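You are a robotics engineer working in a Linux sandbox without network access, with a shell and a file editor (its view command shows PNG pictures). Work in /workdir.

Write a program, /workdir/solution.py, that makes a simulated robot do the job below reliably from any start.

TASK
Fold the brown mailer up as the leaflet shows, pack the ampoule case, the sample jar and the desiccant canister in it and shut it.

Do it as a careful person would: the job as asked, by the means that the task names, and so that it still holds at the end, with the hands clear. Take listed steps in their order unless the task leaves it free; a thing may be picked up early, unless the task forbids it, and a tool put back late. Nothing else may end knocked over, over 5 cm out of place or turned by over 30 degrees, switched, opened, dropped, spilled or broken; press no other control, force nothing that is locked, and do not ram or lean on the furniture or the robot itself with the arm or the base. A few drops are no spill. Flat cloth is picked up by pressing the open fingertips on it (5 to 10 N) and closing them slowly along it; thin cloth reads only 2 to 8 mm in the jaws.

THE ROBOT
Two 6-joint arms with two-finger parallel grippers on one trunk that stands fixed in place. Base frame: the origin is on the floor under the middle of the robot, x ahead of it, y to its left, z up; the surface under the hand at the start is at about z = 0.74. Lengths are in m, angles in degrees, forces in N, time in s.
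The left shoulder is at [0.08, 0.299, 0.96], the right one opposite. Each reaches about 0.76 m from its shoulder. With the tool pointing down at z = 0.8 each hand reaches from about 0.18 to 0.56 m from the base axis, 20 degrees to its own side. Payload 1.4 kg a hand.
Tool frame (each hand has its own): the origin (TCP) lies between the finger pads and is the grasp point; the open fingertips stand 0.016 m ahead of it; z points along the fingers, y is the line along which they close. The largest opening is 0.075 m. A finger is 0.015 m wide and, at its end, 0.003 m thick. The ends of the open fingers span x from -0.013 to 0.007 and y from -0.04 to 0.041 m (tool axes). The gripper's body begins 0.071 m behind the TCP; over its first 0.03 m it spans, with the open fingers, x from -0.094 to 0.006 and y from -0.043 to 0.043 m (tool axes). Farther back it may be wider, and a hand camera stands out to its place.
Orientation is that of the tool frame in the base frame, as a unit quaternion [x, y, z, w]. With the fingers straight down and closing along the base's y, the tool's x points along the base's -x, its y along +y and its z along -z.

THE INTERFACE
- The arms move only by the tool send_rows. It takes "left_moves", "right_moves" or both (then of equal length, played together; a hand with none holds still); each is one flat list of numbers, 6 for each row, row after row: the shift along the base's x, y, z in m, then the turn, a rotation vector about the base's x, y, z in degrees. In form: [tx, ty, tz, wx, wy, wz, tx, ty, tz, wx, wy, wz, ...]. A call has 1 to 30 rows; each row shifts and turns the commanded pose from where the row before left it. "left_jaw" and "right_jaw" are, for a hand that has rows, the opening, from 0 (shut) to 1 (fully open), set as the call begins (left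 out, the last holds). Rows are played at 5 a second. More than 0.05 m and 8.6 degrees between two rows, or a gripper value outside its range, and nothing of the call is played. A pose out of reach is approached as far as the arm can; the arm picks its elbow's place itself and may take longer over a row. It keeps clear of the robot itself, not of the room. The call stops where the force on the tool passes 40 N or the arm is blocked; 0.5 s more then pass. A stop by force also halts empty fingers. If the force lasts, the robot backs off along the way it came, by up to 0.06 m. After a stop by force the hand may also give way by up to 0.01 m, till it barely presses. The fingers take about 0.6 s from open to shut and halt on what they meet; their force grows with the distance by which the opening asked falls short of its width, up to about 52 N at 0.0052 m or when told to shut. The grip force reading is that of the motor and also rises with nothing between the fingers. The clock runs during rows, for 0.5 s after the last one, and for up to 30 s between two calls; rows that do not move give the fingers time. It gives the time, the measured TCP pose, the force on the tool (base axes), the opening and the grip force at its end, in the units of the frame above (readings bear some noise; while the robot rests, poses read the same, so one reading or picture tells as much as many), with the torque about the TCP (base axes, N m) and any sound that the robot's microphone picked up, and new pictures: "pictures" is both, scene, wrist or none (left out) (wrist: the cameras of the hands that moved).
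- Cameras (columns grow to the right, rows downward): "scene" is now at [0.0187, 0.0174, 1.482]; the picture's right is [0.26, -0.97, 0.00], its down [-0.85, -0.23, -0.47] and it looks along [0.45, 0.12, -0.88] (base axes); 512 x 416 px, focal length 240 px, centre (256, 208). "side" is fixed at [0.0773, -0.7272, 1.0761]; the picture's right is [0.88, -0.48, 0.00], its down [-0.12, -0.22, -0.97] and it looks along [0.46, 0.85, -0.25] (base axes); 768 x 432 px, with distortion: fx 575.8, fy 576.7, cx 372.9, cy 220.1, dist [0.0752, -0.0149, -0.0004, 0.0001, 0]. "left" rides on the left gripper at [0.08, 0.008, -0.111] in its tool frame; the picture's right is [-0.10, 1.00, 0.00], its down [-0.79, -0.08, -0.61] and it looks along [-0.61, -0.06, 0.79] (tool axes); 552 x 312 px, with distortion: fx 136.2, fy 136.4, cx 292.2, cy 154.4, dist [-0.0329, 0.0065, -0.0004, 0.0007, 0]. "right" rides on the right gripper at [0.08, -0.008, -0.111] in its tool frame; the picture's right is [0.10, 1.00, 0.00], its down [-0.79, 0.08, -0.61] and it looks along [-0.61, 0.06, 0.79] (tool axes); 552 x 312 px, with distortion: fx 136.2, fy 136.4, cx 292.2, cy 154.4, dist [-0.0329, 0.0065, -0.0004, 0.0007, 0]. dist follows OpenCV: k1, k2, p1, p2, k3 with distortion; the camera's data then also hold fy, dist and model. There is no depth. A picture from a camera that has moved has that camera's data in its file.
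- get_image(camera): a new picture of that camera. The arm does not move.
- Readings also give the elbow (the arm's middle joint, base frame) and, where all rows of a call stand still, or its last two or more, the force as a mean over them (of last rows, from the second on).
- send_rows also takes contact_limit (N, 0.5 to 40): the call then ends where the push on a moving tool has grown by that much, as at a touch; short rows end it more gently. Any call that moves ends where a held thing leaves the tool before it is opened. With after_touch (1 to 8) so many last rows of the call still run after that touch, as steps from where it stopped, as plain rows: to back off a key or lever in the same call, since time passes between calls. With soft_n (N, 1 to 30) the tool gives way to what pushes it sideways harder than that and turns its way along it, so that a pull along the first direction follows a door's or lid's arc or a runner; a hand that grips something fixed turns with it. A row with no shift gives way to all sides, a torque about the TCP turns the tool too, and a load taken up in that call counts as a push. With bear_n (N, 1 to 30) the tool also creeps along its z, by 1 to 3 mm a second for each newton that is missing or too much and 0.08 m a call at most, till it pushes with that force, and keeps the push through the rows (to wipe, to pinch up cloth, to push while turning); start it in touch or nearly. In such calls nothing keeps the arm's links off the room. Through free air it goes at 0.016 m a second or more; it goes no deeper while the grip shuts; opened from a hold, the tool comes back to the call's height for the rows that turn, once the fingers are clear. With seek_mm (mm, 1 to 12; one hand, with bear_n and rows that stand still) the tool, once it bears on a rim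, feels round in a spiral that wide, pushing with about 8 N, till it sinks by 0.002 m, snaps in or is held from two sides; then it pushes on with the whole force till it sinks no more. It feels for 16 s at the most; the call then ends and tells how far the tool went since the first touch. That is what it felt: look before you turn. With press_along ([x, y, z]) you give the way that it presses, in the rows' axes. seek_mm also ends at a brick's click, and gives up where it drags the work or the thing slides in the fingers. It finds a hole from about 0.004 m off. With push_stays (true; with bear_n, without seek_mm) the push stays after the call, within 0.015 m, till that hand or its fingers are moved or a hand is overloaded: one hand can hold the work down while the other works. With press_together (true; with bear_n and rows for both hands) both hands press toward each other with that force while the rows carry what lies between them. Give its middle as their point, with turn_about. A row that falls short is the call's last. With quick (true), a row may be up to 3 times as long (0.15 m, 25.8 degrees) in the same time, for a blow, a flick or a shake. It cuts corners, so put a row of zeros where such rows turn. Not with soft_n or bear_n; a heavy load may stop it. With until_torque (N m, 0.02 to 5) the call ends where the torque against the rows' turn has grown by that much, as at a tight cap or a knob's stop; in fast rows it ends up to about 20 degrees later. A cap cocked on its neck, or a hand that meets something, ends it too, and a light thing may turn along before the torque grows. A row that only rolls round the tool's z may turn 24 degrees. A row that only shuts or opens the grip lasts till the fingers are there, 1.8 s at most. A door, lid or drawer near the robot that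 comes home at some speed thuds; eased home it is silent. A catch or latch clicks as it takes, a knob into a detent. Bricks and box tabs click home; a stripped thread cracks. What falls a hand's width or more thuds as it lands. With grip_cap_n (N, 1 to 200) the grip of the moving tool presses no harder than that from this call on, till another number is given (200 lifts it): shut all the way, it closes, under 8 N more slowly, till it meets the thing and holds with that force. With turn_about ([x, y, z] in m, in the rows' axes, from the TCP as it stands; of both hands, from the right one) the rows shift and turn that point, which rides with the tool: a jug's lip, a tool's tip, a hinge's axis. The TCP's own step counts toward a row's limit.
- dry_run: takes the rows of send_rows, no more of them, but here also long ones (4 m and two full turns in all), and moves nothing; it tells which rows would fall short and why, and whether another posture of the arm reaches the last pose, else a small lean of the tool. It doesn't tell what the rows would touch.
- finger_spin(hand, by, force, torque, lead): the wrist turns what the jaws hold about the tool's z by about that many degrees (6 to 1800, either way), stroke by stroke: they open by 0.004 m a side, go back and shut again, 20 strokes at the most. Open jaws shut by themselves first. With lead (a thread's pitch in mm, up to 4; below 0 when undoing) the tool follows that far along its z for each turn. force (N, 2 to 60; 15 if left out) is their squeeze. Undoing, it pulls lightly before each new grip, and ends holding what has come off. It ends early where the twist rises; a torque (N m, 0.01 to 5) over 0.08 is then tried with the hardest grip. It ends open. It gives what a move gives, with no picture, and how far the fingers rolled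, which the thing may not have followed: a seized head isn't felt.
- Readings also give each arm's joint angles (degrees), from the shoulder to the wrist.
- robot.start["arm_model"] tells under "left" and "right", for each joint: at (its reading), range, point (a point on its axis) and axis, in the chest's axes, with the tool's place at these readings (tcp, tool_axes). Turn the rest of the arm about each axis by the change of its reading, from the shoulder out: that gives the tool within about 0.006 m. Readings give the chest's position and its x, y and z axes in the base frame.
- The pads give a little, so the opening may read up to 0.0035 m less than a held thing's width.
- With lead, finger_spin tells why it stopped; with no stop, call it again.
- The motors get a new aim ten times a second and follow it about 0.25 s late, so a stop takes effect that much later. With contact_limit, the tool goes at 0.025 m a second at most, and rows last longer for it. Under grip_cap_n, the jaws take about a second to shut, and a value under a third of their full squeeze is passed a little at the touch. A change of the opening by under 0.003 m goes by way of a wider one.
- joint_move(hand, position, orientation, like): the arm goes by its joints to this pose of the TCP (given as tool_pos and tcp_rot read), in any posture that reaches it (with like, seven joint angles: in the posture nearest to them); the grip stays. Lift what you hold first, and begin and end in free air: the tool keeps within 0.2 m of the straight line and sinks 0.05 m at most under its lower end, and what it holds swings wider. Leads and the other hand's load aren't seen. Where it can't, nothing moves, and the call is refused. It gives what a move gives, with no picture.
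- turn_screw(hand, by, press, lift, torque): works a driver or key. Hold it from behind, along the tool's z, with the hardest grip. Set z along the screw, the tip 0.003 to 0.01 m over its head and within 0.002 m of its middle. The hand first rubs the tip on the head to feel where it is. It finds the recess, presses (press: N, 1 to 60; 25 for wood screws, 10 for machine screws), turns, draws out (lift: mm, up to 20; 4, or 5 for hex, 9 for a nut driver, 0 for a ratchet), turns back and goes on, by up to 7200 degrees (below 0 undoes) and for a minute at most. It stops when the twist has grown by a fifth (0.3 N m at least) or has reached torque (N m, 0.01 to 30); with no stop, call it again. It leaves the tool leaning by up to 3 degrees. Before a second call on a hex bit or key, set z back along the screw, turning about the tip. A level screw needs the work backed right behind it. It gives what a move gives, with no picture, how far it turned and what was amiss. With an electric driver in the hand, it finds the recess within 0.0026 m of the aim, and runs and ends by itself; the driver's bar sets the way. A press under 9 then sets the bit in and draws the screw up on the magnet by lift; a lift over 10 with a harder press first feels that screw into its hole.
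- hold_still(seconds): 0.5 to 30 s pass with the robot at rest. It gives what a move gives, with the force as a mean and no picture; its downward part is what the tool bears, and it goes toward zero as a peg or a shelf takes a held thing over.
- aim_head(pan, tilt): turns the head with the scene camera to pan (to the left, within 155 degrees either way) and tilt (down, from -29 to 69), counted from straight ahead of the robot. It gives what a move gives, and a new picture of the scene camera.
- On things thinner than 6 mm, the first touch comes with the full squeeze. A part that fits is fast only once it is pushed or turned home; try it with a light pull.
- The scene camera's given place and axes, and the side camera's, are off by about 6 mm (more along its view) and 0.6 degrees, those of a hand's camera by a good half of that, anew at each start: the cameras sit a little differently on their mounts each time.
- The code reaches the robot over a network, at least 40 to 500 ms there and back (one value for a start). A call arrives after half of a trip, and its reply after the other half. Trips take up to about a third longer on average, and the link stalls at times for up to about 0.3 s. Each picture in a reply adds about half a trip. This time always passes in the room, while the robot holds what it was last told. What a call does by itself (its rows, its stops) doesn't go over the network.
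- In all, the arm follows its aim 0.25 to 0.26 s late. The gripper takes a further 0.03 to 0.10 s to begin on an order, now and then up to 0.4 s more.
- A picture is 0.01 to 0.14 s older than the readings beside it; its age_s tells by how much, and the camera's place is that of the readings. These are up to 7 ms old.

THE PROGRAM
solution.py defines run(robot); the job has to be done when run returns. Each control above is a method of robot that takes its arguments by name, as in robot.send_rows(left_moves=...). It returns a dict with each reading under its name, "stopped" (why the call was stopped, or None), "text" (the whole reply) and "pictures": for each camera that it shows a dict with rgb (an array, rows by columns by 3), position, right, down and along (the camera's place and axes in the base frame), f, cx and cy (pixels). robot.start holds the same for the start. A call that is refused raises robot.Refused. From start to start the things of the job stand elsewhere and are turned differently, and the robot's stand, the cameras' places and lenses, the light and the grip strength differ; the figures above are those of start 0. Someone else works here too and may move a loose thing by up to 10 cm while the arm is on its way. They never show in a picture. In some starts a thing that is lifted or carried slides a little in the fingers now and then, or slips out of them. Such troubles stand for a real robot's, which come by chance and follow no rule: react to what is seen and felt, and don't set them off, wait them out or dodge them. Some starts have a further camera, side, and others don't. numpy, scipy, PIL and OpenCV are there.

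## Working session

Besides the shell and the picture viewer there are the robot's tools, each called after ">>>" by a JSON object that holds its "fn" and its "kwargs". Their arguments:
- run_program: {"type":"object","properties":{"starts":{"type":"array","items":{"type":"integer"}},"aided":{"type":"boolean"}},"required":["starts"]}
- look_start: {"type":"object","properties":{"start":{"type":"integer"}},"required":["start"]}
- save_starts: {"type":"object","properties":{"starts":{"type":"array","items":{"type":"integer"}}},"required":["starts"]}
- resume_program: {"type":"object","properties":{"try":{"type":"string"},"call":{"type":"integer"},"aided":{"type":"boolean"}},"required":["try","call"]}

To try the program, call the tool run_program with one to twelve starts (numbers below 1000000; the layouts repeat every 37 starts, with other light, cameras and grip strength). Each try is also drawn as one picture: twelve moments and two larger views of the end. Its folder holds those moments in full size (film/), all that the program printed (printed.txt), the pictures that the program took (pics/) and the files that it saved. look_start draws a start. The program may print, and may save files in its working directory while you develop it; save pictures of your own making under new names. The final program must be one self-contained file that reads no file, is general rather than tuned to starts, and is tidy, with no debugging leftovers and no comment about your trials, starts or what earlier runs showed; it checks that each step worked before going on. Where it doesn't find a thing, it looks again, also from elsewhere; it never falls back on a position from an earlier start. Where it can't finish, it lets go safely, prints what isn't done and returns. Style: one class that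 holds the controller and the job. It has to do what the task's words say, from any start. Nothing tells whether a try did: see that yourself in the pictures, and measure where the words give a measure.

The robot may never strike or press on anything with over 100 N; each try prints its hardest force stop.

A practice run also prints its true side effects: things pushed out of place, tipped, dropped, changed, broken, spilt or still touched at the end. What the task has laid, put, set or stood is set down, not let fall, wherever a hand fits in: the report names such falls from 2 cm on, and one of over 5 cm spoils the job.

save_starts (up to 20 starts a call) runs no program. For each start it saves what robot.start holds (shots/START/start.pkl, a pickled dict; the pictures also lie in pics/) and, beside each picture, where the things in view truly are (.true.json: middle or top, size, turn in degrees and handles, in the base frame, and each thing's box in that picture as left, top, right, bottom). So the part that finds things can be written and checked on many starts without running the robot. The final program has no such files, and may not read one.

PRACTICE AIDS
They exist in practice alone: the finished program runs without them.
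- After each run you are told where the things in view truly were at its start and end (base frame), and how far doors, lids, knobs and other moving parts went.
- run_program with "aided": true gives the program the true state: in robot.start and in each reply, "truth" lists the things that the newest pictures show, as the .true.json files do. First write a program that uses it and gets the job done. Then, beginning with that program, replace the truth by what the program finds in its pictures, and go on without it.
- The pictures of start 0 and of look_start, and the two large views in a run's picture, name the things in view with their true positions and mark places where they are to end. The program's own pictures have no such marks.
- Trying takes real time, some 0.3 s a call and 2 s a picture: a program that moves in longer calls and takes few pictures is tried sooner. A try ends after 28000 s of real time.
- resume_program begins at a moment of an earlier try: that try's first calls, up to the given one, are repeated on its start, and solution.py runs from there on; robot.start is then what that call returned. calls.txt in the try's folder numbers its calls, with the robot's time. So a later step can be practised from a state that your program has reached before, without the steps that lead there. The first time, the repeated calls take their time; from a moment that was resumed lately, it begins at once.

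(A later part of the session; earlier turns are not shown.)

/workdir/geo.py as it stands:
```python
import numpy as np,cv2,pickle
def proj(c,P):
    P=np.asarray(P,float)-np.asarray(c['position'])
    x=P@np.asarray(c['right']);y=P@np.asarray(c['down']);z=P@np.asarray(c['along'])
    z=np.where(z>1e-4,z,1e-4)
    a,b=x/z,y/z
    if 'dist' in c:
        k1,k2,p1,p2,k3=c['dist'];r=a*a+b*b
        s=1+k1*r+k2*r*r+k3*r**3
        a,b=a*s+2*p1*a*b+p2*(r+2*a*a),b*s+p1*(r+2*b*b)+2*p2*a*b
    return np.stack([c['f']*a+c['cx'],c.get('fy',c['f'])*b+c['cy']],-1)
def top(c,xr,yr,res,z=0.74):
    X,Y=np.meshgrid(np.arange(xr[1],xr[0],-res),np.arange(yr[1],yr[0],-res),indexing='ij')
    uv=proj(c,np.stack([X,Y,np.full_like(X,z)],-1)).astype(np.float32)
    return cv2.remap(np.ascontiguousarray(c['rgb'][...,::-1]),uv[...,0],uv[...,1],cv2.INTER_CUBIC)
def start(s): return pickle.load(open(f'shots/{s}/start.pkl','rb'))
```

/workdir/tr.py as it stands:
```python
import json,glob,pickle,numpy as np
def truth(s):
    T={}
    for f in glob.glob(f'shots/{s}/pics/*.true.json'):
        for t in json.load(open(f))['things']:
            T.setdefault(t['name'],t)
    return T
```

```bash
cd /workdir && cat core.py
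```

```text
"""Fold a roll-end mailer, pack it and shut it.  Lengths are in mm, angles in degrees, forces in N."""
import re

import cv2
import numpy as np
from scipy.ndimage import gaussian_filter, map_coordinates
from scipy.spatial.transform import Rotation

inv, norm = np.linalg.inv, np.linalg.norm

# ---------------------------------------------------------------- geometry


def rot(vector):
    return cv2.Rodrigues(np.radians(np.asarray(vector, float)))[0]


def rotvec(matrix):
    return Rotation.from_matrix(matrix[:3, :3]).as_rotvec(degrees=True)


def pose(position=(0, 0, 0), matrix=np.eye(3)):
    out = np.eye(4)
    out[:3, :3], out[:3, 3] = matrix, position
    return out


def nudge(six):
    return pose(six[:3], rot(six[3:]))


def about(point, vector):
    matrix = rot(vector)
    return pose(point - matrix @ point, matrix)


def apply(frame, points):
    return np.asarray(points, float) @ frame[:3, :3].T + frame[:3, 3]


def blend(a, b, t):
    return pose(a[:3, 3] + t * (b[:3, 3] - a[:3, 3]), rot(t * rotvec(b @ inv(a))) @ a[:3, :3])


def wrap(angle):
    return (angle + 180) % 360 - 180


def cosd(angle):
    return np.cos(np.radians(angle))


def sind(angle):
    return np.sin(np.radians(angle))


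def atand(y, x):
    return np.degrees(np.arctan2(y, x))


def attitude(heading, pitch=0, lean=0):
    """Hand whose camera looks along heading; pitch swings its tip ahead, lean swings it to the left."""
    return rot((0, 0, heading)) @ rot((lean, 0, 0)) @ rot((0, 180 - pitch, 0))


def project(picture, points):
    """Pixels of points given in the camera's frame."""
    depth = np.maximum(points[..., 2], 1e-3)
    a, b = points[..., 0] / depth, points[..., 1] / depth
    if 'dist' in picture:
        k1, k2, p1, p2, k3 = picture['dist']
        r = np.minimum(a * a + b * b, 8)
        s = 1 + r * (k1 + r * (k2 + r * k3))
        a, b = a * s + 2 * p1 * a * b + p2 * (r + 2 * a * a), b * s + p1 * (r + 2 * b * b) + 2 * p2 * a * b
    return np.stack([picture['f'] * a + picture['cx'], picture.get('fy', picture['f']) * b + picture['cy']], -1)


def sample(image, pixels, outside=np.nan):
    return map_coordinates(image, [pixels[..., 1], pixels[..., 0]], order=1, cval=outside)


# ---------------------------------------------------------------- the arms

HANDS = ('left', 'right')
SIDE, OTHER = {'left': 1, 'right': -1}, {'left': 'right', 'right': 'left'}
TABLE = 740.0
TIP = pose((1, -0.7, 16))                                     # middle of the fingertips in the tool frame
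UPPER, FORE, FORE_BEND = 264.0, np.hypot(245, 60), atand(60, 245)
STIFFNESS = np.radians([80, 70, 80, 16, 16, 10]) * 1000       # N mm per degree
FRICTION = np.array([0.3, 0.72, 0.52, 0.48, 0.52, 0.45])      # degrees by which each joint trails
FLEX = 0.09                                                   # give of the links, as a share of the joints'
LOWEST, HIGHEST = np.array([-148, -88, 2, -88, 2, -118]), np.array([173, 118, 175, 88, 178, 118])
# A finger's outline as its camera sees it: height along the tool, thickness, slanted edge.
FINGER = np.array([[12, 6, 0, -6, -12, -20, -28, -36, -44],
                   [3.22, 4.19, 5.25, 6.31, 7.55, 10.74, 14.08, 17.43, 20.77],
                   [-7.28, -12.69, -17.86, -21.71, -25.56, -30.65, -35.86, -41.87, -47.39]]).T
# Points on the outline of the shut fingers, from their tips.
SHUT = np.array([(x, s * np.interp(-z, -FINGER[:, 0], FINGER[:, 1]), z - 16) for z in range(16, -45, -2) for s in (1, -1)
                 for x in (5, np.interp(-z, -FINGER[:, 0], FINGER[:, 2]) - 1)])


def forward(hand, angles):
    """Tool pose, and a point on and the direction of each joint's axis."""
    s = SIDE[hand]
    points = np.array([[60, 300 * s, 920], [80, 300 * s, 960], [80, 300 * s, 1224], [325, 300 * s, 1284],
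                       [399, 300 * s, 1284], [399, 300 * s, 1284]], float)
    axes = np.array([[0, 0, -s], [0, 1, 0], [0, 1, 0], [0, 1, 0], [0, 0, s], [-s, 0, 0]], float)
    frame = np.eye(4)
    for i, angle in enumerate(angles - np.array([0, 0, 90, 0, 90, 0])):
        step = about(points[i], axes[i] * angle)
        points[i], axes[i] = apply(frame, points[i]), frame[:3, :3] @ axes[i]
        frame = frame @ step
    return frame @ pose((565.4, 300 * s, 1240), rot((0, 90, 0))), points, axes


def inverse(hand, tool):
    """Joint angles for a tool pose, and how much reach is left."""
    s, x, z = SIDE[hand], tool[:3, 0], tool[:3, 2]
    wrist = tool[:3, 3] - 166.4 * z - 44 * x - (60, 300 * s, 960)
    azimuth = atand(wrist[1], wrist[0])
    out, across = np.array([cosd(azimuth), sind(azimuth), 0]), np.array([-sind(azimuth), cosd(azimuth), 0])
    link = z - across * (z @ across)
    link /= norm(link)
    down = np.cross(across, link)
    r, h = (wrist - 74 * link) @ out - 20, (wrist - 74 * link)[2]
    span = min(np.hypot(r, h), UPPER + FORE - 1e-3)
    rise = atand(h, r) + np.degrees(np.arccos(np.clip((UPPER ** 2 + span ** 2 - FORE ** 2) / (2 * UPPER * span), -1, 1)))
    q2 = 90 - rise
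    q3 = 90 + FORE_BEND - q2 - atand(h - UPPER * sind(rise), r - UPPER * cosd(rise))
    q4 = wrap(90 - atand(link[2], link @ out) - q2 - q3)
    q5 = 90 + s * np.degrees(np.arcsin(z @ across))
    q6 = -s * atand(np.cross(down, x) @ z, down @ x)
    return np.array([-s * azimuth, q2, q3, q4, q5, q6]), UPPER + FORE - np.hypot(r, h)


# ---------------------------------------------------------------- the mailer
# Its frame: origin under the middle of the floor, u along its length, v toward the lid, z up.

CARD = 3.0
SPRING = 1.15                                                 # N mm that each mm of a crease bears


def make_panels():
    """name: (parent, point on its crease, crease direction, anticlockwise outline) in the flat blank."""
    def both(half):
        return half + [(-u, v) for u, v in half[::-1] if u]

    panels = {'floor': (None, None, None, both([(93.3, -54), (93.3, 54)])),
              'front': ('floor', (0, -54), (-1, 0), both([(0, -101.5), (7, -104.4), (10, -111.3), (90, -111.3), (90, -54)])),
              'back': ('floor', (0, 54), (1, 0), both([(90, 54), (90, 112.2)])),
              'lid': ('back', (0, 112.2), (1, 0), both([(82, 112.2), (82, 216.8)])),
              'tuck': ('lid', (0, 216.8), (1, 0), both([(77, 216.8), (77, 250), (72, 262.5), (59, 268)]))}
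    ear = [(90, 56.5), (135, 57), (138, 60), (138, 94), (118, 108.5), (90, 109.5)]
    wing = [(82, 113), (96, 118), (110, 130), (121, 146), (130, 165), (130, 193), (82, 209)]
    inner = [(158, -51), (213.5, -48.5), (213.5, -38), (216.5, -36), (216.5, -20), (213.5, -18)]
    for hand, s in (('left', -1), ('right', 1)):
        for name, parent, outline in (
                ('front ear', 'front', [(u, -v) for u, v in ear[:1] + ear[:0:-1]]), ('back ear', 'back', ear),
                ('wing', 'lid', wing), ('outer', 'floor', [(93.3, -56), (151.3, -54.5), (151.3, 54.5), (93.3, 56)]),
                ('rim', hand + ' outer', [(151.3, -51.5), (158, -51), (158, 51), (151.3, 51.5)]),
                ('inner', hand + ' rim', inner + [(u, -v) for u, v in inner[::-1]])):
            panels[hand + ' ' + name] = (parent, (s * outline[0][0], 0), (0, -s), [(s * u, v) for u, v in outline[::s]])
    return panels


PANELS = make_panels()
NAMES = list(PANELS)


def radius_of(name, points):
    """How far points of the flat blank lie from a panel's crease."""
    _, point, (a, b), _ = PANELS[name]
    return (np.asarray(points) - point) @ (-b, a)


LENGTH = {name: np.ptp(np.array(outline)[abs(radius_of(name, outline)) < 0.1] @ axis)
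          for name, (parent, _, axis, outline) in PANELS.items() if parent}


def make_blank():
    """A map of which panel lies where, points along the panels' edges, and which creases carry which panel."""
    chart = np.full((800, 900), -1, np.int16)
    edges, carried = [], np.eye(len(NAMES), dtype=bool)
    for k, (parent, _, _, outline) in enumerate(PANELS.values()):
        outline = np.array(outline, float)
        cv2.fillPoly(chart, [np.round((outline + (225, 120)) * 2).astype(np.int32)], k)
        if parent:
            carried[k] |= carried[NAMES.index(parent)]
        for a, b in zip(outline, np.roll(outline, -1, 0)):
            length = norm(b - a)
            along = (b - a) / length
            edges += [[k, *(a + t * along), along[1], -along[0]]
                      for t in np.linspace(2.5, length - 2.5, max(int(length / 5), 1)) if length > 6]
    return chart, np.array(edges), carried


CHART, EDGES, CARRIED = make_blank()


def panel_frames(box, angles):
    """Where each panel's part of the flat blank has gone."""
    frames = [box]
    for (parent, point, axis, _), angle in zip(list(PANELS.values())[1:], angles):
        frames.append(frames[NAMES.index(parent)] @ about(np.r_[point, CARD / 2], np.r_[axis, 0] * angle))
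    return np.array(frames)


def panel_at(points):
    """The number of the panel at each of these points of the flat blank, or -1."""
    cell = np.clip(np.round((points[..., :2] + (225, 120)) * 2), 0, (899, 799)).astype(int)
    return CHART[cell[..., 1], cell[..., 0]]


def hinge_at(point, outward, rising=(0, 0, 1)):
    """A frame on a crease: x runs out along the unfolded panel, y the way it is folded."""
    return pose(point, np.array([outward, rising, np.cross(outward, rising)], float).T)


def around(hinge, angle, radius, matrix, back=0, push=0, grip=0):
    """A waypoint behind a panel at that angle, pushing it on, and toward its crease with grip."""
    frame = hinge @ pose(matrix=rot((0, 0, angle)))
    return apply(frame, (radius, -back, 0)), matrix, frame[:3, :3] @ (-grip, push, 0)


def first_hit(frames, eye, points):
    """For rays from the eye through points: where they first meet card, as a share of the way to the point."""
    best = np.full(len(points), np.inf)
    for k, frame in enumerate(inv(frames)):
        a, ray = apply(frame, eye), (points - eye) @ frame[:3, :3].T
        t = (CARD / 2 - a[2]) / np.where(abs(ray[:, 2]) < 1e-6, 1e-6, ray[:, 2])
        best = np.where((panel_at(a + t[:, None] * ray) == k) & (t > 0), np.minimum(best, t), best)
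    return best


# ---------------------------------------------------------------- what is estimated
# Per arm: joint offsets, base, tool and camera mount; the head camera; one picture's own error; the mailer.

ARM = {'left': slice(0, 24), 'right': slice(24, 48)}
HEAD, SHOT, BOX, CREASES = slice(48, 54), slice(54, 60), slice(60, 63), slice(63, 62 + len(NAMES))
ARM_MEAN = [0, 0.5, 0.8, 0, 0, 0] + [0, 0, 0, 0, -0.9, 0] + [0, 0, -2, 0, 0, 0] + [0] * 6
ARM_SPREAD = [0.4, 0.5, 0.5, 2, 1.6, 1.6] + [10, 3, 3, 0.4, 0.4, 0.4] + [1, 1, 1, 0.3, 0.3, 1] + [2.5, 2.5, 5] + [0.25] * 3
SHOT_SPREAD = [0.7] * 3 + [0.2] * 3


class Setback(Exception):
    """A step did not work."""


class Packer:
    def __init__(self, robot):
        self.robot, self.now = robot, robot.start
        self.x = np.r_[ARM_MEAN, ARM_MEAN, np.zeros(CREASES.stop - 48)]
        self.cov = np.diag(np.r_[ARM_SPREAD, ARM_SPREAD, [5] * 3, [0.5] * 3, SHOT_SPREAD, 8, 8, 2,
                                 [0.3] * (len(NAMES) - 1)] ** 2)
        self.mount = {h: inv(self.read(h)) @ self.stated(self.now['pictures'][h]) for h in HANDS}
        self.sent, self.aim, self.angles, self.slack = {}, {}, {}, {}
        for hand in HANDS:
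            self.restart(hand)

    # ------------------------------------------------------------ readings and estimates

    def read(self, hand):
        return pose(1000 * np.array(self.now[hand + '_tool_pos']),
                    Rotation.from_quat(self.now[hand + '_tcp_rot']).as_matrix())

    def gap(self, hand):
        return 1000 * self.now[hand + '_finger_gap']

    @staticmethod
    def stated(picture):
        axes = np.array([picture[k] for k in ('right', 'down', 'along')]).T
        return pose(1000 * np.array(picture['position']), Rotation.from_matrix(axes).as_matrix())

    def arm_errors(self, hand, x):
        e, base = x[ARM[hand]], np.array([60, 300 * SIDE[hand], 920])
        return e[:6], pose(e[6:9]) @ about(base, e[9:12]), nudge(e[12:18]), nudge(e[18:])

    def tool(self, hand, angles, x):
        offsets, base, tool, _ = self.arm_errors(hand, x)
        return base @ forward(hand, angles + offsets)[0] @ tool

    def tip(self, hand):
        """Where the fingertips really are."""
        return self.tool(hand, inverse(hand, self.read(hand))[0] - FLEX * self.strain(hand), self.x) @ TIP

    def strain(self, hand):
        """How far a load holds each joint back from its command."""
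        return inverse(hand, self.sent[hand])[0] - self.slack[hand] - inverse(hand, self.read(hand))[0]

    def levers(self, hand, angles):
        tool, points, axes = forward(hand, angles)
        return np.cross(axes, (tool @ TIP)[:3, 3] - points)

    def effort(self, hand):
        """The force with which the fingertips push, in the mailer's frame."""
        levers = self.levers(hand, inverse(hand, self.read(hand))[0]) / (STIFFNESS * FRICTION)[:, None]
        return np.linalg.lstsq(levers, self.strain(hand) / FRICTION, rcond=None)[0] @ self.box()[:3, :3]

    def where(self, hand, frame=np.eye(4)):
        """The fingertips in a frame that is given in the mailer's."""
        return (inv(self.box() @ frame) @ self.tip(hand))[:3, 3]

    def motor_angles(self, hand, tip):
        offsets, base, tool, _ = self.arm_errors(hand, self.x)
        angles, reach = inverse(hand, inv(base) @ tip @ inv(tool @ TIP))
        return angles - offsets, reach

    def box(self, x=None):
        px, py, yaw = (self.x if x is None else x)[BOX]
        return pose((px, py, TABLE), rot((0, 0, yaw)))

    def crease(self, name):
        return self.x[CREASES.start + NAMES.index(name) - 1]

    def assume(self, part, mean, spread):
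        """Forget what was known of a part of the estimate and start it anew."""
        if isinstance(part, str):
            part = slice(CREASES.start + NAMES.index(part) - 1, CREASES.start + NAMES.index(part))
        self.x[part] = mean
        self.cov[part, :] = self.cov[:, part] = 0
        self.cov[part, part] = np.diag(np.broadcast_to(np.square(spread), self.x[part].shape))

    def loosen(self, shift, turn):
        """The mailer may have moved by about so much."""
        self.cov[BOX, BOX] += np.diag([shift, shift, turn]) ** 2

    # ------------------------------------------------------------ seeing

    def shoot(self, camera):
        """A picture, with the joint readings that go with it."""
        picture = self.now['pictures'].get(camera) or self.robot.get_image(camera=camera)['pictures'][camera]
        rgb = picture['rgb'].astype(np.float32)
        return dict(picture, name=camera, brown=gaussian_filter(rgb[..., 0] - rgb[..., 1], 0.6),
                    light=gaussian_filter(rgb.mean(2), 0.6),
                    angles=inverse(camera, self.read(camera))[0] if camera in HANDS else None)

    def camera(self, picture, x=None):
        x, name = self.x if x is None else x, picture['name']
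        if name not in HANDS:
< truncated lines 340-353 >
... camera, points, along, outward):
        """Pixels of edge points, the edge's normals there, and how a twist moves them along these."""
        back = inv(camera)
        pixels, *moved = [project(picture, apply(back, points + 0.1 * d)) for d in (0, along, outward, *np.eye(3))]
        tangent, out, *shifts = 10 * (np.array(moved) - pixels)
        normal = tangent[:, ::-1] * (1, -1) / (norm(tangent, axis=1)[:, None] + 1e-9)
        normal *= np.sign((normal * out).sum(1))[:, None]
        gain = (np.array(shifts) * normal).sum(2).T
        return pixels, normal, gain, np.c_[gain, np.cross(points, gain)]

    def card_edges(self, picture, x):
        """The mailer's outline as the picture should show it."""
        camera, frames = self.camera(picture, x), panel_frames(self.box(x), x[CREASES])
        eye, panel = camera[:3, 3], EDGES[:, 0].astype(int)
        u, v, up, origin = frames[panel][:, :3].transpose(2, 0, 1)
        middle = origin + EDGES[:, 1:2] * u + EDGES[:, 2:3] * v + CARD / 2 * up
        outward = EDGES[:, 3:4] * u + EDGES[:, 4:5] * v
        hidden_cut = ((eye - middle) * outward).sum(1) < 0
        points = middle + up * (CARD / 2 * hidden_cut * np.sign(((eye - middle) * up).sum(1)))[:, None]
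        pixels, normal, gain, motion = self.edge_motion(picture, camera, points, np.cross(up, outward), outward)
        pixel = gain / ((gain * gain).sum(1)[:, None] + 1e-9)
        seen = (apply(inv(camera), points)[:, 2] > 30) & np.isfinite(sample(picture['light'], pixels))
        keep = np.flatnonzero(seen)
        behind, beside, within = (first_hit(frames, eye, middle[keep] + k * pixel[keep]) for k in (1.5, 4, -2))
        keep = keep[np.isinf(behind) & np.isinf(beside) & np.isfinite(within)]
        parts = (ARM[picture['name']] if picture['name'] in HANDS else HEAD, SHOT)
        twists = self.twists(self.box, x, BOX) - self.twists(lambda y: self.camera(picture, y), x, parts)
        jacobian = motion[keep] @ twists
        for k, (_, point, axis, _) in enumerate(list(PANELS.values())[1:], 1):
            spin = np.radians(frames[k][:3, :2] @ axis)
            twist = np.r_[np.cross(apply(frames[k], (*point, CARD / 2)), spin), spin]
            jacobian[:, CREASES.start + k - 1] = motion[keep] @ twist * CARRIED[panel[keep], k]
        return pixels[keep], normal[keep], jacobian, panel[keep]

    def finger_edges(self, picture, x):
        """The open fingers' outline as their own camera should show it."""
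        hand, half = picture['name'], self.gap(picture['name']) / 2
        z, thick, slant = FINGER.T
        lines = []
        for s in (1, -1):
            for line, out in ((np.c_[6 + 0 * z, s * (half + thick), z], s), (np.c_[slant, s * half + 0 * z, z], -s)):
                lines += [(p, line[-1] - line[0], (0, out, 0)) for p in line]
            lines += [((5, s * (half + 0.8), 16), (0, 1, 0), (0, 0, 1))] * 4
        points, along, outward = np.array(lines, float).transpose(1, 0, 2)

        def mount(y):
            return self.mount[hand] @ nudge(y[ARM[hand]][18:])

        pixels, normal, _, motion = self.edge_motion(picture, mount(x), points + (0, -0.7, 0), along, outward)
        return pixels, normal, -motion @ self.twists(mount, x, np.r_[ARM[hand]][18:]), np.zeros(len(pixels), int)

    @staticmethod
    def edge_offsets(image, light, pixels, normal, reach):
        """How far out along each normal the image falls most steeply; nan where no edge shows."""
        steps = np.arange(-reach.max() - 1.5, reach.max() + 1.51, 0.25)
        line = pixels[:, None] + steps[None, :, None] * normal[:, None]
        profile, steps = sample(image, line), steps[6:-6]
        fall = np.nan_to_num(profile[:, :-12] - profile[:, 12:])
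        if light is not None:
            shade = sample(light, line, 0)
            fall[np.minimum(shade[:, :-12], shade[:, 12:]) < 0.4 * np.nanmedian(shade[:, 0])] = 0
        best = (fall * np.exp(-0.5 * (steps / reach[:, None]) ** 2) * (abs(steps) <= reach[:, None])).argmax(1)
        peak = fall[np.arange(len(best)), best]
        weight = np.clip(fall - 0.6 * peak[:, None], 0, None) * (abs(np.arange(len(steps)) - best[:, None]) < 8)
        return np.where(peak > 12, (weight * steps).sum(1) / (weight.sum(1) + 1e-9), np.nan)

    def fit(self, picture, edges, image, light=None, noise=1.0):
        """Refine the estimate until the edges lie where the picture has them; gives their last offsets."""
        self.assume(SHOT, 0, SHOT_SPREAD)
        prior, x = inv(self.cov), self.x.copy()
        for share in (1, 0.7, 0.45, 0.3, 0.15, 0.05):
            pixels, normal, jacobian, panel = edges(picture, x)
            if len(pixels) < 10:
                return np.zeros(0), np.zeros(0, int)
            spread = np.sqrt(((jacobian @ self.cov) * jacobian).sum(1))
            reach = np.clip(2 + 2.5 * share * np.minimum(spread, 10), 2.5, None)
            offsets = self.edge_offsets(image, light, pixels, normal, reach)
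            found = np.isfinite(offsets)
            a, b, scale = jacobian[found], offsets[found], reach[found] / 4
            step = np.zeros(len(x))
            for width in (3, 2, 1, 1, 1):
                weight = 1 / (1 + ((b - a @ step) / (width * scale)) ** 2) / noise ** 2
                information = prior + a.T @ (a * weight[:, None])
                step = np.linalg.solve(information, a.T @ (weight * b) - prior @ (x - self.x))
            x += step
        self.x, self.cov = x, inv(information)
        self.cov = (self.cov + self.cov.T) / 2
        return offsets - jacobian @ step, panel

    def fit_card(self, picture):
        return self.fit(picture, self.card_edges, picture['brown'], picture['light'])

    def fit_fingers(self, picture):
        return self.fit(picture, self.finger_edges, -picture['light'], noise=0.5)

    # ------------------------------------------------------------ moving

    def restart(self, hand):
        """Take the hand's present place as the one it was sent to."""
        self.sent[hand] = self.read(hand)
        self.angles[hand], self.slack[hand] = inverse(hand, self.sent[hand])[0], np.zeros(6)
        self.aim[hand] = (self.tip(hand), np.zeros(3))

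    def at(self, point, matrix, force=(0, 0, 0)):
        """A waypoint given in the mailer's frame: fingertips there, pushing with that force."""
        box = self.box()
        return box @ pose(point, matrix), box[:3, :3] @ force

    def command(self, hand, tip, force):
        """The pose to send so that the soft, sticky joints bring the fingertips there and push with that force."""
        angles = self.motor_angles(hand, tip)[0]
        angles = angles + (1 + FLEX) * self.levers(hand, angles) @ force / STIFFNESS
        self.slack[hand] = np.clip(self.slack[hand] + 3 * (angles - self.angles[hand]), -FRICTION, FRICTION)
        self.angles[hand] = angles
        return forward(hand, angles + self.slack[hand])[0]

    def route(self, hand, waypoints, step):
        """The waypoints with enough others between them for one row each."""
        path, (a, pull) = [], self.aim[hand]
        for b, push in waypoints:
            count = int(max(norm(b[:3, 3] - a[:3, 3]) / step, norm(rotvec(b @ inv(a))) / 6.5, norm(push - pull) / 5) + 0.99)
            path += [(blend(a, b, t), pull + t * (push - pull)) for t in np.linspace(0, 1, max(count, 1) + 1)[1:]]
            a, pull = b, push
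        return path

    def plan_rows(self, routes, rest, braced):
        """The rows for these routes, each with the number of its waypoint; a braced hand pushes against the other."""
        rows = []
        for i in range(max(map(len, routes.values())) + rest):
            goals = {}
            for hand, route in routes.items():
                self.aim[hand] = route[min(i, len(route) - 1)]
                goals[hand] = self.command(hand, *self.aim[hand])
                if braced:
                    tip, press = self.aim[braced]
                    goals[braced] = self.command(braced, tip, press - self.aim[hand][1] * (0.5, 0.5, 0))
            steps = {h: np.r_[(goal - self.sent[h])[:3, 3] / 1000, rotvec(goal @ inv(self.sent[h]))]
                     for h, goal in goals.items()}
            parts = 1 + int(max(max(norm(s[:3]) / 0.049, norm(s[3:]) / 8.5) for s in steps.values()))
            rows += parts * [(i, {h: s / parts for h, s in steps.items()})]
            self.sent.update(goals)
        return rows

    def move(self, paths, step=35, jaws=None, rest=0, braced=None, pictures='none', again=2, **options):
        """Take one or both hands through their waypoints; gives why they stopped early, or None."""
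        routes = {hand: self.route(hand, waypoints, step) for hand, waypoints in paths.items()}
        rows = self.plan_rows(routes, rest, braced)
        for first in range(0, len(rows), 30):
            call = {h + '_moves': [float(v) for _, row in rows[first:first + 30] for v in row[h]] for h in rows[0][1]}
            call.update({h + '_jaw': gap / 75 for h, gap in (jaws or {}).items()}, **options)
            self.now = self.robot.send_rows(pictures=pictures if first + 30 >= len(rows) else 'none', **call)
            reason = self.now['stopped']
            if reason:
                holding = {h: [(tip, 0.9 * push)] for h, (tip, push) in self.aim.items() if h not in paths and push.any()}
                for hand in HANDS:
                    self.restart(hand)
                if holding and again:
                    self.move(holding, again=0)
                row = re.search(r'row (\d+)', reason)
                if again and row and ('left the tool' in reason or any(f'({h} hand)' in reason for h in holding)):
                    done = rows[min(first + int(row[1]) - 1, len(rows) - 1)][0]
                    rest_of = {h: route[min(done, len(route) - 1):] for h, route in routes.items()}
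                    return self.move(rest_of, step, jaws, rest, braced, pictures, again - 1, **options)
                return reason
            if 'out of reach' in self.now['text']:
                for hand in paths:
                    self.restart(hand)
                return 'out of reach'
        return None

    def go(self, hand, waypoints, step=35, jaw=None, **options):
        return self.move({hand: [self.at(*w) for w in waypoints]}, step, None if jaw is None else {hand: jaw}, **options)

    def reaches(self, hand, tip, spare=12):
        angles, reach = self.motor_angles(hand, tip)
        ends = apply(tip, [(0, 0, 0), (88, 0, -137), (-95, 0, -100), (-45, 0, -200)])
        return (reach > spare and (angles > LOWEST + 4).all() and (angles < HIGHEST - 4).all()
                and ((ends[:, 0] > 215) | (ends[:, 2] > 875)).all())

    def travel(self, hand, tip, jaw=None, **options):
        """Go there by the joints, so that the wrist turns the way that it can."""
        a, b = self.motor_angles(hand, self.aim[hand][0])[0], self.motor_angles(hand, tip)[0]
        shares = np.linspace(0, 1, int(abs(b - a).max() / 25) + 2)[1:]
        path = [self.tool(hand, a + t * (b - a), self.x) @ TIP for t in shares]
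        for t, way in zip(shares, path):
            way[:3, 3] = blend(self.aim[hand][0], tip, t)[:3, 3]
        return self.move({hand: [(way, np.zeros(3)) for way in path]}, 45, None if jaw is None else {hand: jaw}, **options)

    # ------------------------------------------------------------ folding

    def frame(self, name, **changes):
        """A panel's frame in the mailer's, with some creases at other angles than now."""
        return panel_frames(np.eye(4), [changes.get(n, self.crease(n)) for n in NAMES[1:]])[NAMES.index(name)]

    @staticmethod
    def standoff(name, spot, matrix):
        """How far behind a spot of a panel the tips of shut fingers are when the fingers touch it."""
        outline = SHUT @ matrix.T
        over = panel_at(outline + (*spot[:2], 0)) == NAMES.index(name)
        over[:4] = True
        return outline[over, 2].max()

    def behind(self, name, angle, spot, matrix, push=0):
        """A waypoint with the shut fingers at that spot of a panel's outside, when it is folded by that angle."""
        frame = self.frame(name, **{name: angle})
        return apply(frame, (*spot, -self.standoff(name, spot, frame[:3, :3].T @ matrix))), matrix, push * frame[:3, 2]

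    def felt(self, hand, name, angle):
        """The angle, near the given one, at which a panel lies against the fingers, and the spot that they touch."""
        for _ in range(4):
            tip = inv(self.box() @ self.frame(name, **{name: angle})) @ self.tip(hand)
            angle += atand(tip[2, 3] + self.standoff(name, tip[:2, 3], tip[:3, :3]), radius_of(name, tip[:2, 3]))
        return angle, tip[:2, 3]

    def bend(self, hand, name, angle, goal, spot, matrix, stride=25, extra=0):
        """Push a panel round its crease in strides, each with the force that the last one showed to be needed."""
        needed = SPRING * LENGTH[name] / radius_of(name, spot)
        for _ in range(int((goal - angle) / stride) + 5):
            aim = min(angle + stride, goal + 2)
            self.go(hand, [self.behind(name, a, spot, matrix, needed + extra) for a in np.linspace(angle, aim, 4)[1:]],
                    step=15, braced=OTHER[hand])
            angle, reached = self.felt(hand, name, aim)
            push = self.effort(hand) @ self.frame(name, **{name: angle})[:3, 2]
            extra = np.clip(push - needed, -1.5, 12)
            self.note('bend', int(aim), int(angle), reached.astype(int), push)
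            if angle > goal - 3:
                break
        return angle

    def polar(self, hand, hinge, back=0):
        """Angle and radius round a crease of the card that the fingertips stand so far behind."""
        x, y, _ = self.where(hand, hinge)
        radius = np.sqrt(max(x * x + y * y - back * back, 1))
        return (atand(y, x) + atand(back, radius) + 90) % 360 - 90, radius

    def swing(self, hand, hinge, radius, goal, matrix, length, back=4, grip=0, stride=22, slip=14, extra=0):
        """Push a panel round its crease in strides, each with the force that the last one showed to be needed."""
        def needed(angle):
            return SPRING * length * min(angle / 12, 1) / radius

        angle = self.polar(hand, hinge, back)[0]
        for _ in range(int((goal - angle) / stride) + 5):
            aim = min(angle + stride, goal + 2)
            self.go(hand, [around(hinge, a, radius, matrix, back, needed(a) + extra, grip)
                           for a in np.linspace(max(angle, 0), aim, 4)[1:]], step=15, braced=OTHER[hand])
            angle, reached = self.polar(hand, hinge, back)
            extra = np.clip(self.effort(hand) @ hinge[:3, :3] @ (-sind(angle), cosd(angle), 0) - needed(angle), -1.5, 12)
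            self.note('swing', hand, aim, angle, reached, extra, needed(angle))
            if abs(reached - radius) > slip:
                return False
            if angle > goal - 3:
                return True
        return False
```

```bash
cd /workdir && cat dev.py && cat mock.py && cat solution.py
```

```text
import os,pickle,numpy as np,cv2,traceback,copy
from core import *
import core
np.set_printoptions(precision=1,suppress=True,linewidth=220)
TN={'front wall':'front','back wall':'back','lid':'lid','tuck flap':'tuck'}
for h in HANDS: TN.update({h+' front ear':h+' front ear',h+' back ear':h+' back ear',h+' lid wing':h+' wing',h+' outer wall':h+' outer',h+' wall top':h+' rim',h+' inner wall':h+' inner'})
I=lambda v:','.join('%d'%round(a) for a in v)
def short(n): w=n.split(); return n if len(w)==1 else w[0][0].upper()+(''.join(a[0] for a in w[1:]) if len(w)>2 else w[1][:3])
def truth_of(r):
    A={};B=None
    for t in r.get('truth',[]):
        if t['name']=='brown mailer': B=np.array([t['centre'][0]*1e3,t['centre'][1]*1e3,t['yaw'],t['tilt']])
        elif 'now' in t and t['name'][13:] in TN: A[TN[t['name'][13:]]]=t['now']
    return B,A
def overlay(P,pic,k=2,edges=True):
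    im=cv2.resize(np.ascontiguousarray(pic['rgb'][...,::-1]),None,fx=k,fy=k,interpolation=cv2.INTER_CUBIC)
    if edges:
        for p in P.card_edges(pic,P.x)[0]: cv2.circle(im,tuple(np.round((p+0.5)*k-0.5).astype(int).tolist()),1,(255,0,255),-1)
    return im
class Tap:
    """logs every call"""
    def __init__(s,r,n=0): s.r=r; s.start=r.start; s.log=[]; s.n=n; s.Refused=getattr(r,'Refused',Exception); s.truth=r.start
    def __getattr__(s,name):
        def f(**k):
            r=getattr(s.r,name)(**k); s.log.append((name,k,r)); s.n+=name!='dry_run'
            if r.get('truth'): s.truth=r
            return r
        return f
class Dev(Packer):
    def __init__(s,robot,state=None):
        if state: s.robot=Tap(robot); s.now=robot.start
        else: super().__init__(Tap(robot))
        s.mock=getattr(robot,'mock',None) is True; s.f=open('out.txt','w'); s.shots=[]; s.data=[]; s.true={}
        if state:
            d=pickle.load(open(state,'rb')); s.robot.n=d.pop('n'); d.pop('last'); s.__dict__.update(d)
    def save(s,name):
        if s.mock: return
        d={k:v for k,v in s.__dict__.items() if k not in('robot','now','f','shots','data','mock')}
        name=os.path.basename(os.getcwd())[:3]+name; pickle.dump(dict(d,n=s.robot.n,last={k:v for k,v in s.now.items() if k!='pictures'}),open('/workdir/st/%s.pkl'%name,'wb')); s.say('SAVED',name,'call',s.robot.n)
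    def say(s,*a): print(*a,file=s.f,flush=True)
    def tr(s):
        B,A=truth_of(s.robot.truth); s.true.update(A)
        A={short(k):'%.0f'%(round(v)+0) for k,v in sorted(A.items())}; A['M']='' if B is None else '%d,%d,%d/%d'%tuple(B); last=s.__dict__.setdefault('shown',{})
        out=' '.join(k+'='+v for k,v in A.items() if last.get(k,'0')!=v); last.update(A); return out
    def cheat(s,box=False,angles=True):
        if s.mock: return
        B,A=truth_of(s.robot.truth); s.true.update(A)
        if box and B is not None: s.assume(BOX,B[:3],[1,1,.5])
        if angles:
            for k,v in s.true.items(): s.assume(k,v,0.5 if k in A else 5)
    def move(s,paths,step=35,jaws=None,rest=0,*a,tag=None,**o):
        if a: s.say('  RESUMED')
        why=super().move(paths,step,jaws,rest,*a,**o)
        if tag or why:
            for h in paths:
                B=inv(s.box()); t=(B@s.tip(h))[:3,3]; snd=[l for l in s.now['text'].split('\n') if any(w in l for w in('sound','heard','short','reach','meet','click','micro'))]
                s.say(s.robot.n,tag,h[0].upper(),I(t),'e',I(t-(B@paths[h][-1][0])[:3,3]),'F',I(s.effort(h)),*(['g%.1f'%s.gap(h)] if s.gap(h)>.3 else []),s.tr(),why or '',*snd)
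        return why
    def note(s,*a):
        hs=[h for h in a if isinstance(h,str) and h in HANDS]
        s.say(s.robot.n,*[('%.1f'%v if isinstance(v,(float,np.floating)) else v) for v in a],*(['F',s.effort(hs[0]),'o',s.where(OTHER[hs[0]])] if hs else []),s.tr(),*s.sounds())
    def sounds(s): return [l for l in s.now['text'].split('\n') if any(w in l for w in('sound','heard','short','reach','meet','click','micro'))]
    def both(s,l,r,step=35,jaws=None,**o): return s.move({'left':[s.at(*p) for p in l],'right':[s.at(*p) for p in r]},step,jaws,**o)
    def see(s,*cams,show=False,fingers=False,cheat=True):
        if s.mock: return
        for c in cams:
            p=s.shoot(c)
            if cheat: s.cheat()
            s.data.append(dict(pic={k:v for k,v in p.items() if k not in('brown','light')},x=s.x.copy(),cov=s.cov.copy(),mount=s.mount,true=dict(s.true),B=truth_of(s.robot.truth)[0],n=s.robot.n))
            if fingers and c in HANDS: s.fit_fingers(p)
            r,_=s.fit_card(p); s.say('  see',c,len(r),(abs(np.nan_to_num(r,nan=9))<1).sum(),I(s.x[BOX]))
            if show: s.add(overlay(s,p,2)[:560,150:959] if c in HANDS else overlay(s,p))
    def add(s,im):
        im=cv2.resize(im,(520,360),interpolation=cv2.INTER_AREA if im.shape[0]>360 else cv2.INTER_CUBIC); cv2.putText(im,str(s.robot.n),(4,18),0,0.6,(0,0,255),2); s.shots.append(im)
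    def snap(s,cam='side',at=(0,0,30),half=(130,90)):
        if s.mock: return
        c=s.robot.get_image(camera=cam)['pictures'][cam]; im=np.ascontiguousarray(c['rgb'][...,::-1])
        if cam in HANDS: return s.add(im[:250,110:470])
        u,v=project(c,apply(inv(s.stated(c))@s.box(),at)); s.add(cv2.getRectSubPix(im,(2*half[0],2*half[1]),(float(u),float(v))))
    def done(s):
        pickle.dump(s.robot.log,open('log.pkl','wb')); pickle.dump(s.data,open('data.pkl','wb'))
        S=s.shots or [np.zeros((10,10,3),np.uint8)]; S=S+[S[0]*0]*(-len(S)%3); im=np.vstack([np.hstack(S[i:i+3]) for i in range(0,len(S),3)])
        cv2.imwrite('/workdir/v/last.png',im); cv2.imwrite('shots.png',im)
        s.f.close(); open('/workdir/v/last.txt','w').write(open('out.txt').read())
def low(p,R,g,F=(0,0,0)):
    y=R[:,1]*np.sign(R[2,1]); return (np.array(p)+y*g/2,R,F)
import sys,pickle,numpy as np,kin,core
from dev import *
from geo import start
from tr import truth
def clear(S,frames):
    o={}
    for k,(n,v) in enumerate(PANELS.items()):
        Q=apply(inv(frames[k]),S[:,:3]); P=np.array(v[3],float); E=np.roll(P,-1,0)-P
        d=Q[:,None,:2]-P; t=np.clip((d*E).sum(2)/(E*E).sum(1),0,1); e=norm(d-t[...,None]*E,axis=2).min(1)
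        c=np.clip(np.round((Q[:,:2]+(225,120))*2),0,(899,799)).astype(int); e[CHART[c[:,1],c[:,0]]==k]=0
        o[short(n)]=(np.hypot(e,Q[:,2]-1.5)-1.5-S[:,3]).min()
    return o
def body(h,tip,gap):
    M=tip@inv(TIP); M=M.copy(); M[:3,3]/=1e3; S,q,m=kin.body(h,M,gap/1e3); return S,q,m
class Rob:
    mock=True
    def __init__(s,st): s.start=st
    def __getattr__(s,n): return lambda **k:s.start
class Mock:
    t=0; card=False
    def move(s,paths,step=35,jaws=None,rest=0,tag=None,**o):
        s.g=getattr(s,'g',None) or {h:Packer.gap(s,h) for h in HANDS}; s.g.update(jaws or {}); w={}
        R={h:s.route(h,p,step) for h,p in paths.items()}; n=max(map(len,R.values())); s.t+=0.2*(n+rest)+0.8
        def lo(k,v): w[k]=min(w.get(k,1e9),v)
        for i in range(n):
            for h in R: s.aim[h]=R[h][min(i,len(R[h])-1)]
            B={h:body(h,s.aim[h][0],s.g[h]) for h in HANDS}; lo('arms',kin.dist(B['left'][0],B['right'][0])*1e3)
            s.cm=getattr(s,'cm',{h:s.sent[h] for h in HANDS})
            for h in R:
                s.cm[h]=s.command(h,*s.aim[h])
                if o.get('braced'): b=o['braced']; s.cm[b]=s.command(b,s.aim[b][0],s.aim[b][1]-s.aim[h][1]*(.5,.5,0))
            lo('cmd',kin.dist(*[body(h,s.cm[h]@TIP,s.g[h])[0] for h in HANDS])*1e3)
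            for h in R:
                S,q,m=B[h]; qc,mc=inverse(h,s.cm[h]); lo(h[0]+'reach',min(m*1e3,mc)); lo(h[0]+'lim',np.minimum(qc-LOWEST,HIGHEST-qc).min()+12); lo(h[0]+'plate',kin.plate(S)*1e3)
                S=S*1e3; far=norm(S[:,:3]-s.aim[h][0][:3,3],axis=1)>75; lo(h[0]+'table',(S[far,2]-S[far,3]-740).min()+10)
                if s.card:
                    for k,v in clear(S,panel_frames(s.box(),s.x[CREASES])).items():
                        if v<4: lo(h[0]+':'+k,v)
        t=' '.join('%s=%.0f'%kv for kv in w.items() if kv[1]<(45 if kv[0]=='arms' else 20))
        if t: print(tag or [(h[0],s.where(h).round()) for h in R],t)
    def note(s,*a): pass
    def effort(s,h): return s.aim[h][1]@s.box()[:3,:3]
    def tip(s,h): return s.aim[h][0] if h in s.aim else Packer.tip(s,h)
if __name__=='__main__':
    import exp
    if exp.STATE: st=pickle.load(open(exp.STATE,'rb'))['last']; st['pictures']=start(0)['pictures']
    else: st=start(int(sys.argv[1])); st['truth']=list(truth(int(sys.argv[1])).values())
    class MD(Mock,getattr(exp,'Exp',Dev)): pass
    P=MD(Rob(st),exp.STATE); exp.main(P); print('time',round(P.t))
import sys; sys.path.insert(0,'/workdir')
import traceback
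import dev,exp
def run(robot):
    P=getattr(exp,'Exp',dev.Dev)(robot,exp.STATE)
    try: exp.main(P)
    except Exception: P.say(traceback.format_exc())
    P.done()
```

>>> {"fn": "resume_program", "kwargs": {"try": "040_start36", "call": 46, "aided": true}}

```text
start 36: the program ran to its end; ended at 268 s after 98 calls; force stops 0; side effects: none; picture: runs/041_start36/film.png
truly, at the start (base frame, m): brown mailer middle [0.416, 0.098, 0.741], turned -179.0 degrees; ampoule case middle [0.468, -0.249, 0.749], turned -117.0 degrees; brown mailer inside top [0.416, 0.094, 0.743], turned -179.0 degrees; sample jar middle [0.409, 0.336, 0.752], turned 157.0 degrees; desiccant canister middle [0.53, 0.244, 0.748], turned 15.0 degrees; brown mailer right lid wing middle [0.314, -0.068, 0.741], turned to 0.0 degrees (shut 90.0, open 0.0); brown mailer lid middle [0.417, -0.067, 0.741], turned to -0.0 degrees (shut 90.0, open 0.0); brown mailer tuck flap middle [0.418, -0.144, 0.741], turned to -0.0 degrees (shut 90.0, open 0.0); brown mailer right back ear middle [0.303, 0.015, 0.741], turned to 0.0 degrees (shut 90.0, open 0.0); brown mailer back wall middle [0.416, 0.015, 0.741], turned to -0.0 degrees (shut 90.0, open 0.0); brown mailer right front ear middle [0.301, 0.178, 0.741], turned to -0.0 degrees (shut 90.0, open 0.0); brown mailer right outer wall middle [0.293, 0.097, 0.741], turned to -0.0 degrees (shut 90.0, open 0.0); brown mailer right wall top middle [0.261, 0.096, 0.741], turned to -0.0 degrees (shut 90.0, open 0.0); brown mailer right inner wall middle [0.229, 0.096, 0.741], turned to -0.0 degrees (shut 90.0, open 0.0); brown mailer left lid wing middle [0.52, -0.066, 0.741], turned to 0.0 degrees (shut 90.0, open 0.0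); brown mailer front wall middle [0.415, 0.18, 0.741], turned to 0.0 degrees (shut 90.0, open 0.0)
truly, at the end (base frame, m): brown mailer middle [0.444, 0.227, 0.741], turned 145.0 degrees; ampoule case middle [0.468, -0.244, 0.749], turned -116.0 degrees; brown mailer inside top [0.442, 0.223, 0.743], turned 145.0 degrees; sample jar middle [0.416, 0.34, 0.752], turned 148.0 degrees; desiccant canister middle [0.534, 0.25, 0.748], turned 17.0 degrees; brown mailer left lid wing middle [0.476, 0.09, 0.834], turned to -0.0 degrees (shut 90.0, open 0.0); brown mailer right lid wing middle [0.306, 0.208, 0.834], turned to -0.0 degrees (shut 90.0, open 0.0); brown mailer lid middle [0.391, 0.149, 0.834], turned to -48.6 degrees (shut 90.0, open 0.0); brown mailer left back ear middle [0.492, 0.108, 0.769], turned to -44.4 degrees (shut 90.0, open 0.0); brown mailer tuck flap middle [0.358, 0.101, 0.885], turned to -1.2 degrees (shut 90.0, open 0.0); brown mailer back wall middle [0.414, 0.182, 0.771], turned to 89.7 degrees (shut 90.0, open 0.0); brown mailer right back ear middle [0.316, 0.229, 0.769], turned to -44.3 degrees (shut 90.0, open 0.0); brown mailer left outer wall middle [0.545, 0.157, 0.742], turned to 0.1 degrees (shut 90.0, open 0.0); brown mailer left front ear middle [0.572, 0.223, 0.77], turned to -43.7 degrees (shut 90.0, open 0.0); brown mailer front wall middle [0.474, 0.27, 0.77], turned to 92.7 degrees (shut 90.0, open 0.0); brown mailer left wall top middle [0.572, 0.139, 0.742], turned to -0.0 degrees (shut 90.0, open 0.0)
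truly, parts that move: brown mailer right lid wing turns from 90 (shut) to 0 (open) degrees: 0 at the start, 0 to 0 on the way, -0 at the end; brown mailer lid turns from 90 (shut) to 0 (open) degrees: -0 at the start, -81.2 to 33.6 on the way, -48.6 at the end; brown mailer tuck flap turns from 90 (shut) to 0 (open) degrees: -0 at the start, -3 to 6.7 on the way, -1.2 at the end; brown mailer right back ear turns from 90 (shut) to 0 (open) degrees: 0 at the start, -77.5 to 0.7 on the way, -44.3 at the end; brown mailer back wall turns from 90 (shut) to 0 (open) degrees: -0 at the start, -0.3 to 160.7 on the way, 89.7 at the end; brown mailer right front ear turns from 90 (shut) to 0 (open) degrees: -0 at the start, -76.8 to 0.1 on the way, -40.6 at the end; brown mailer right outer wall turns from 90 (shut) to 0 (open) degrees: -0 at the start, -0 to 3.8 on the way, 0 at the end; brown mailer right wall top turns from 90 (shut) to 0 (open) degrees: -0 at the start, -0 to 0.1 on the way, 0 at the end
```

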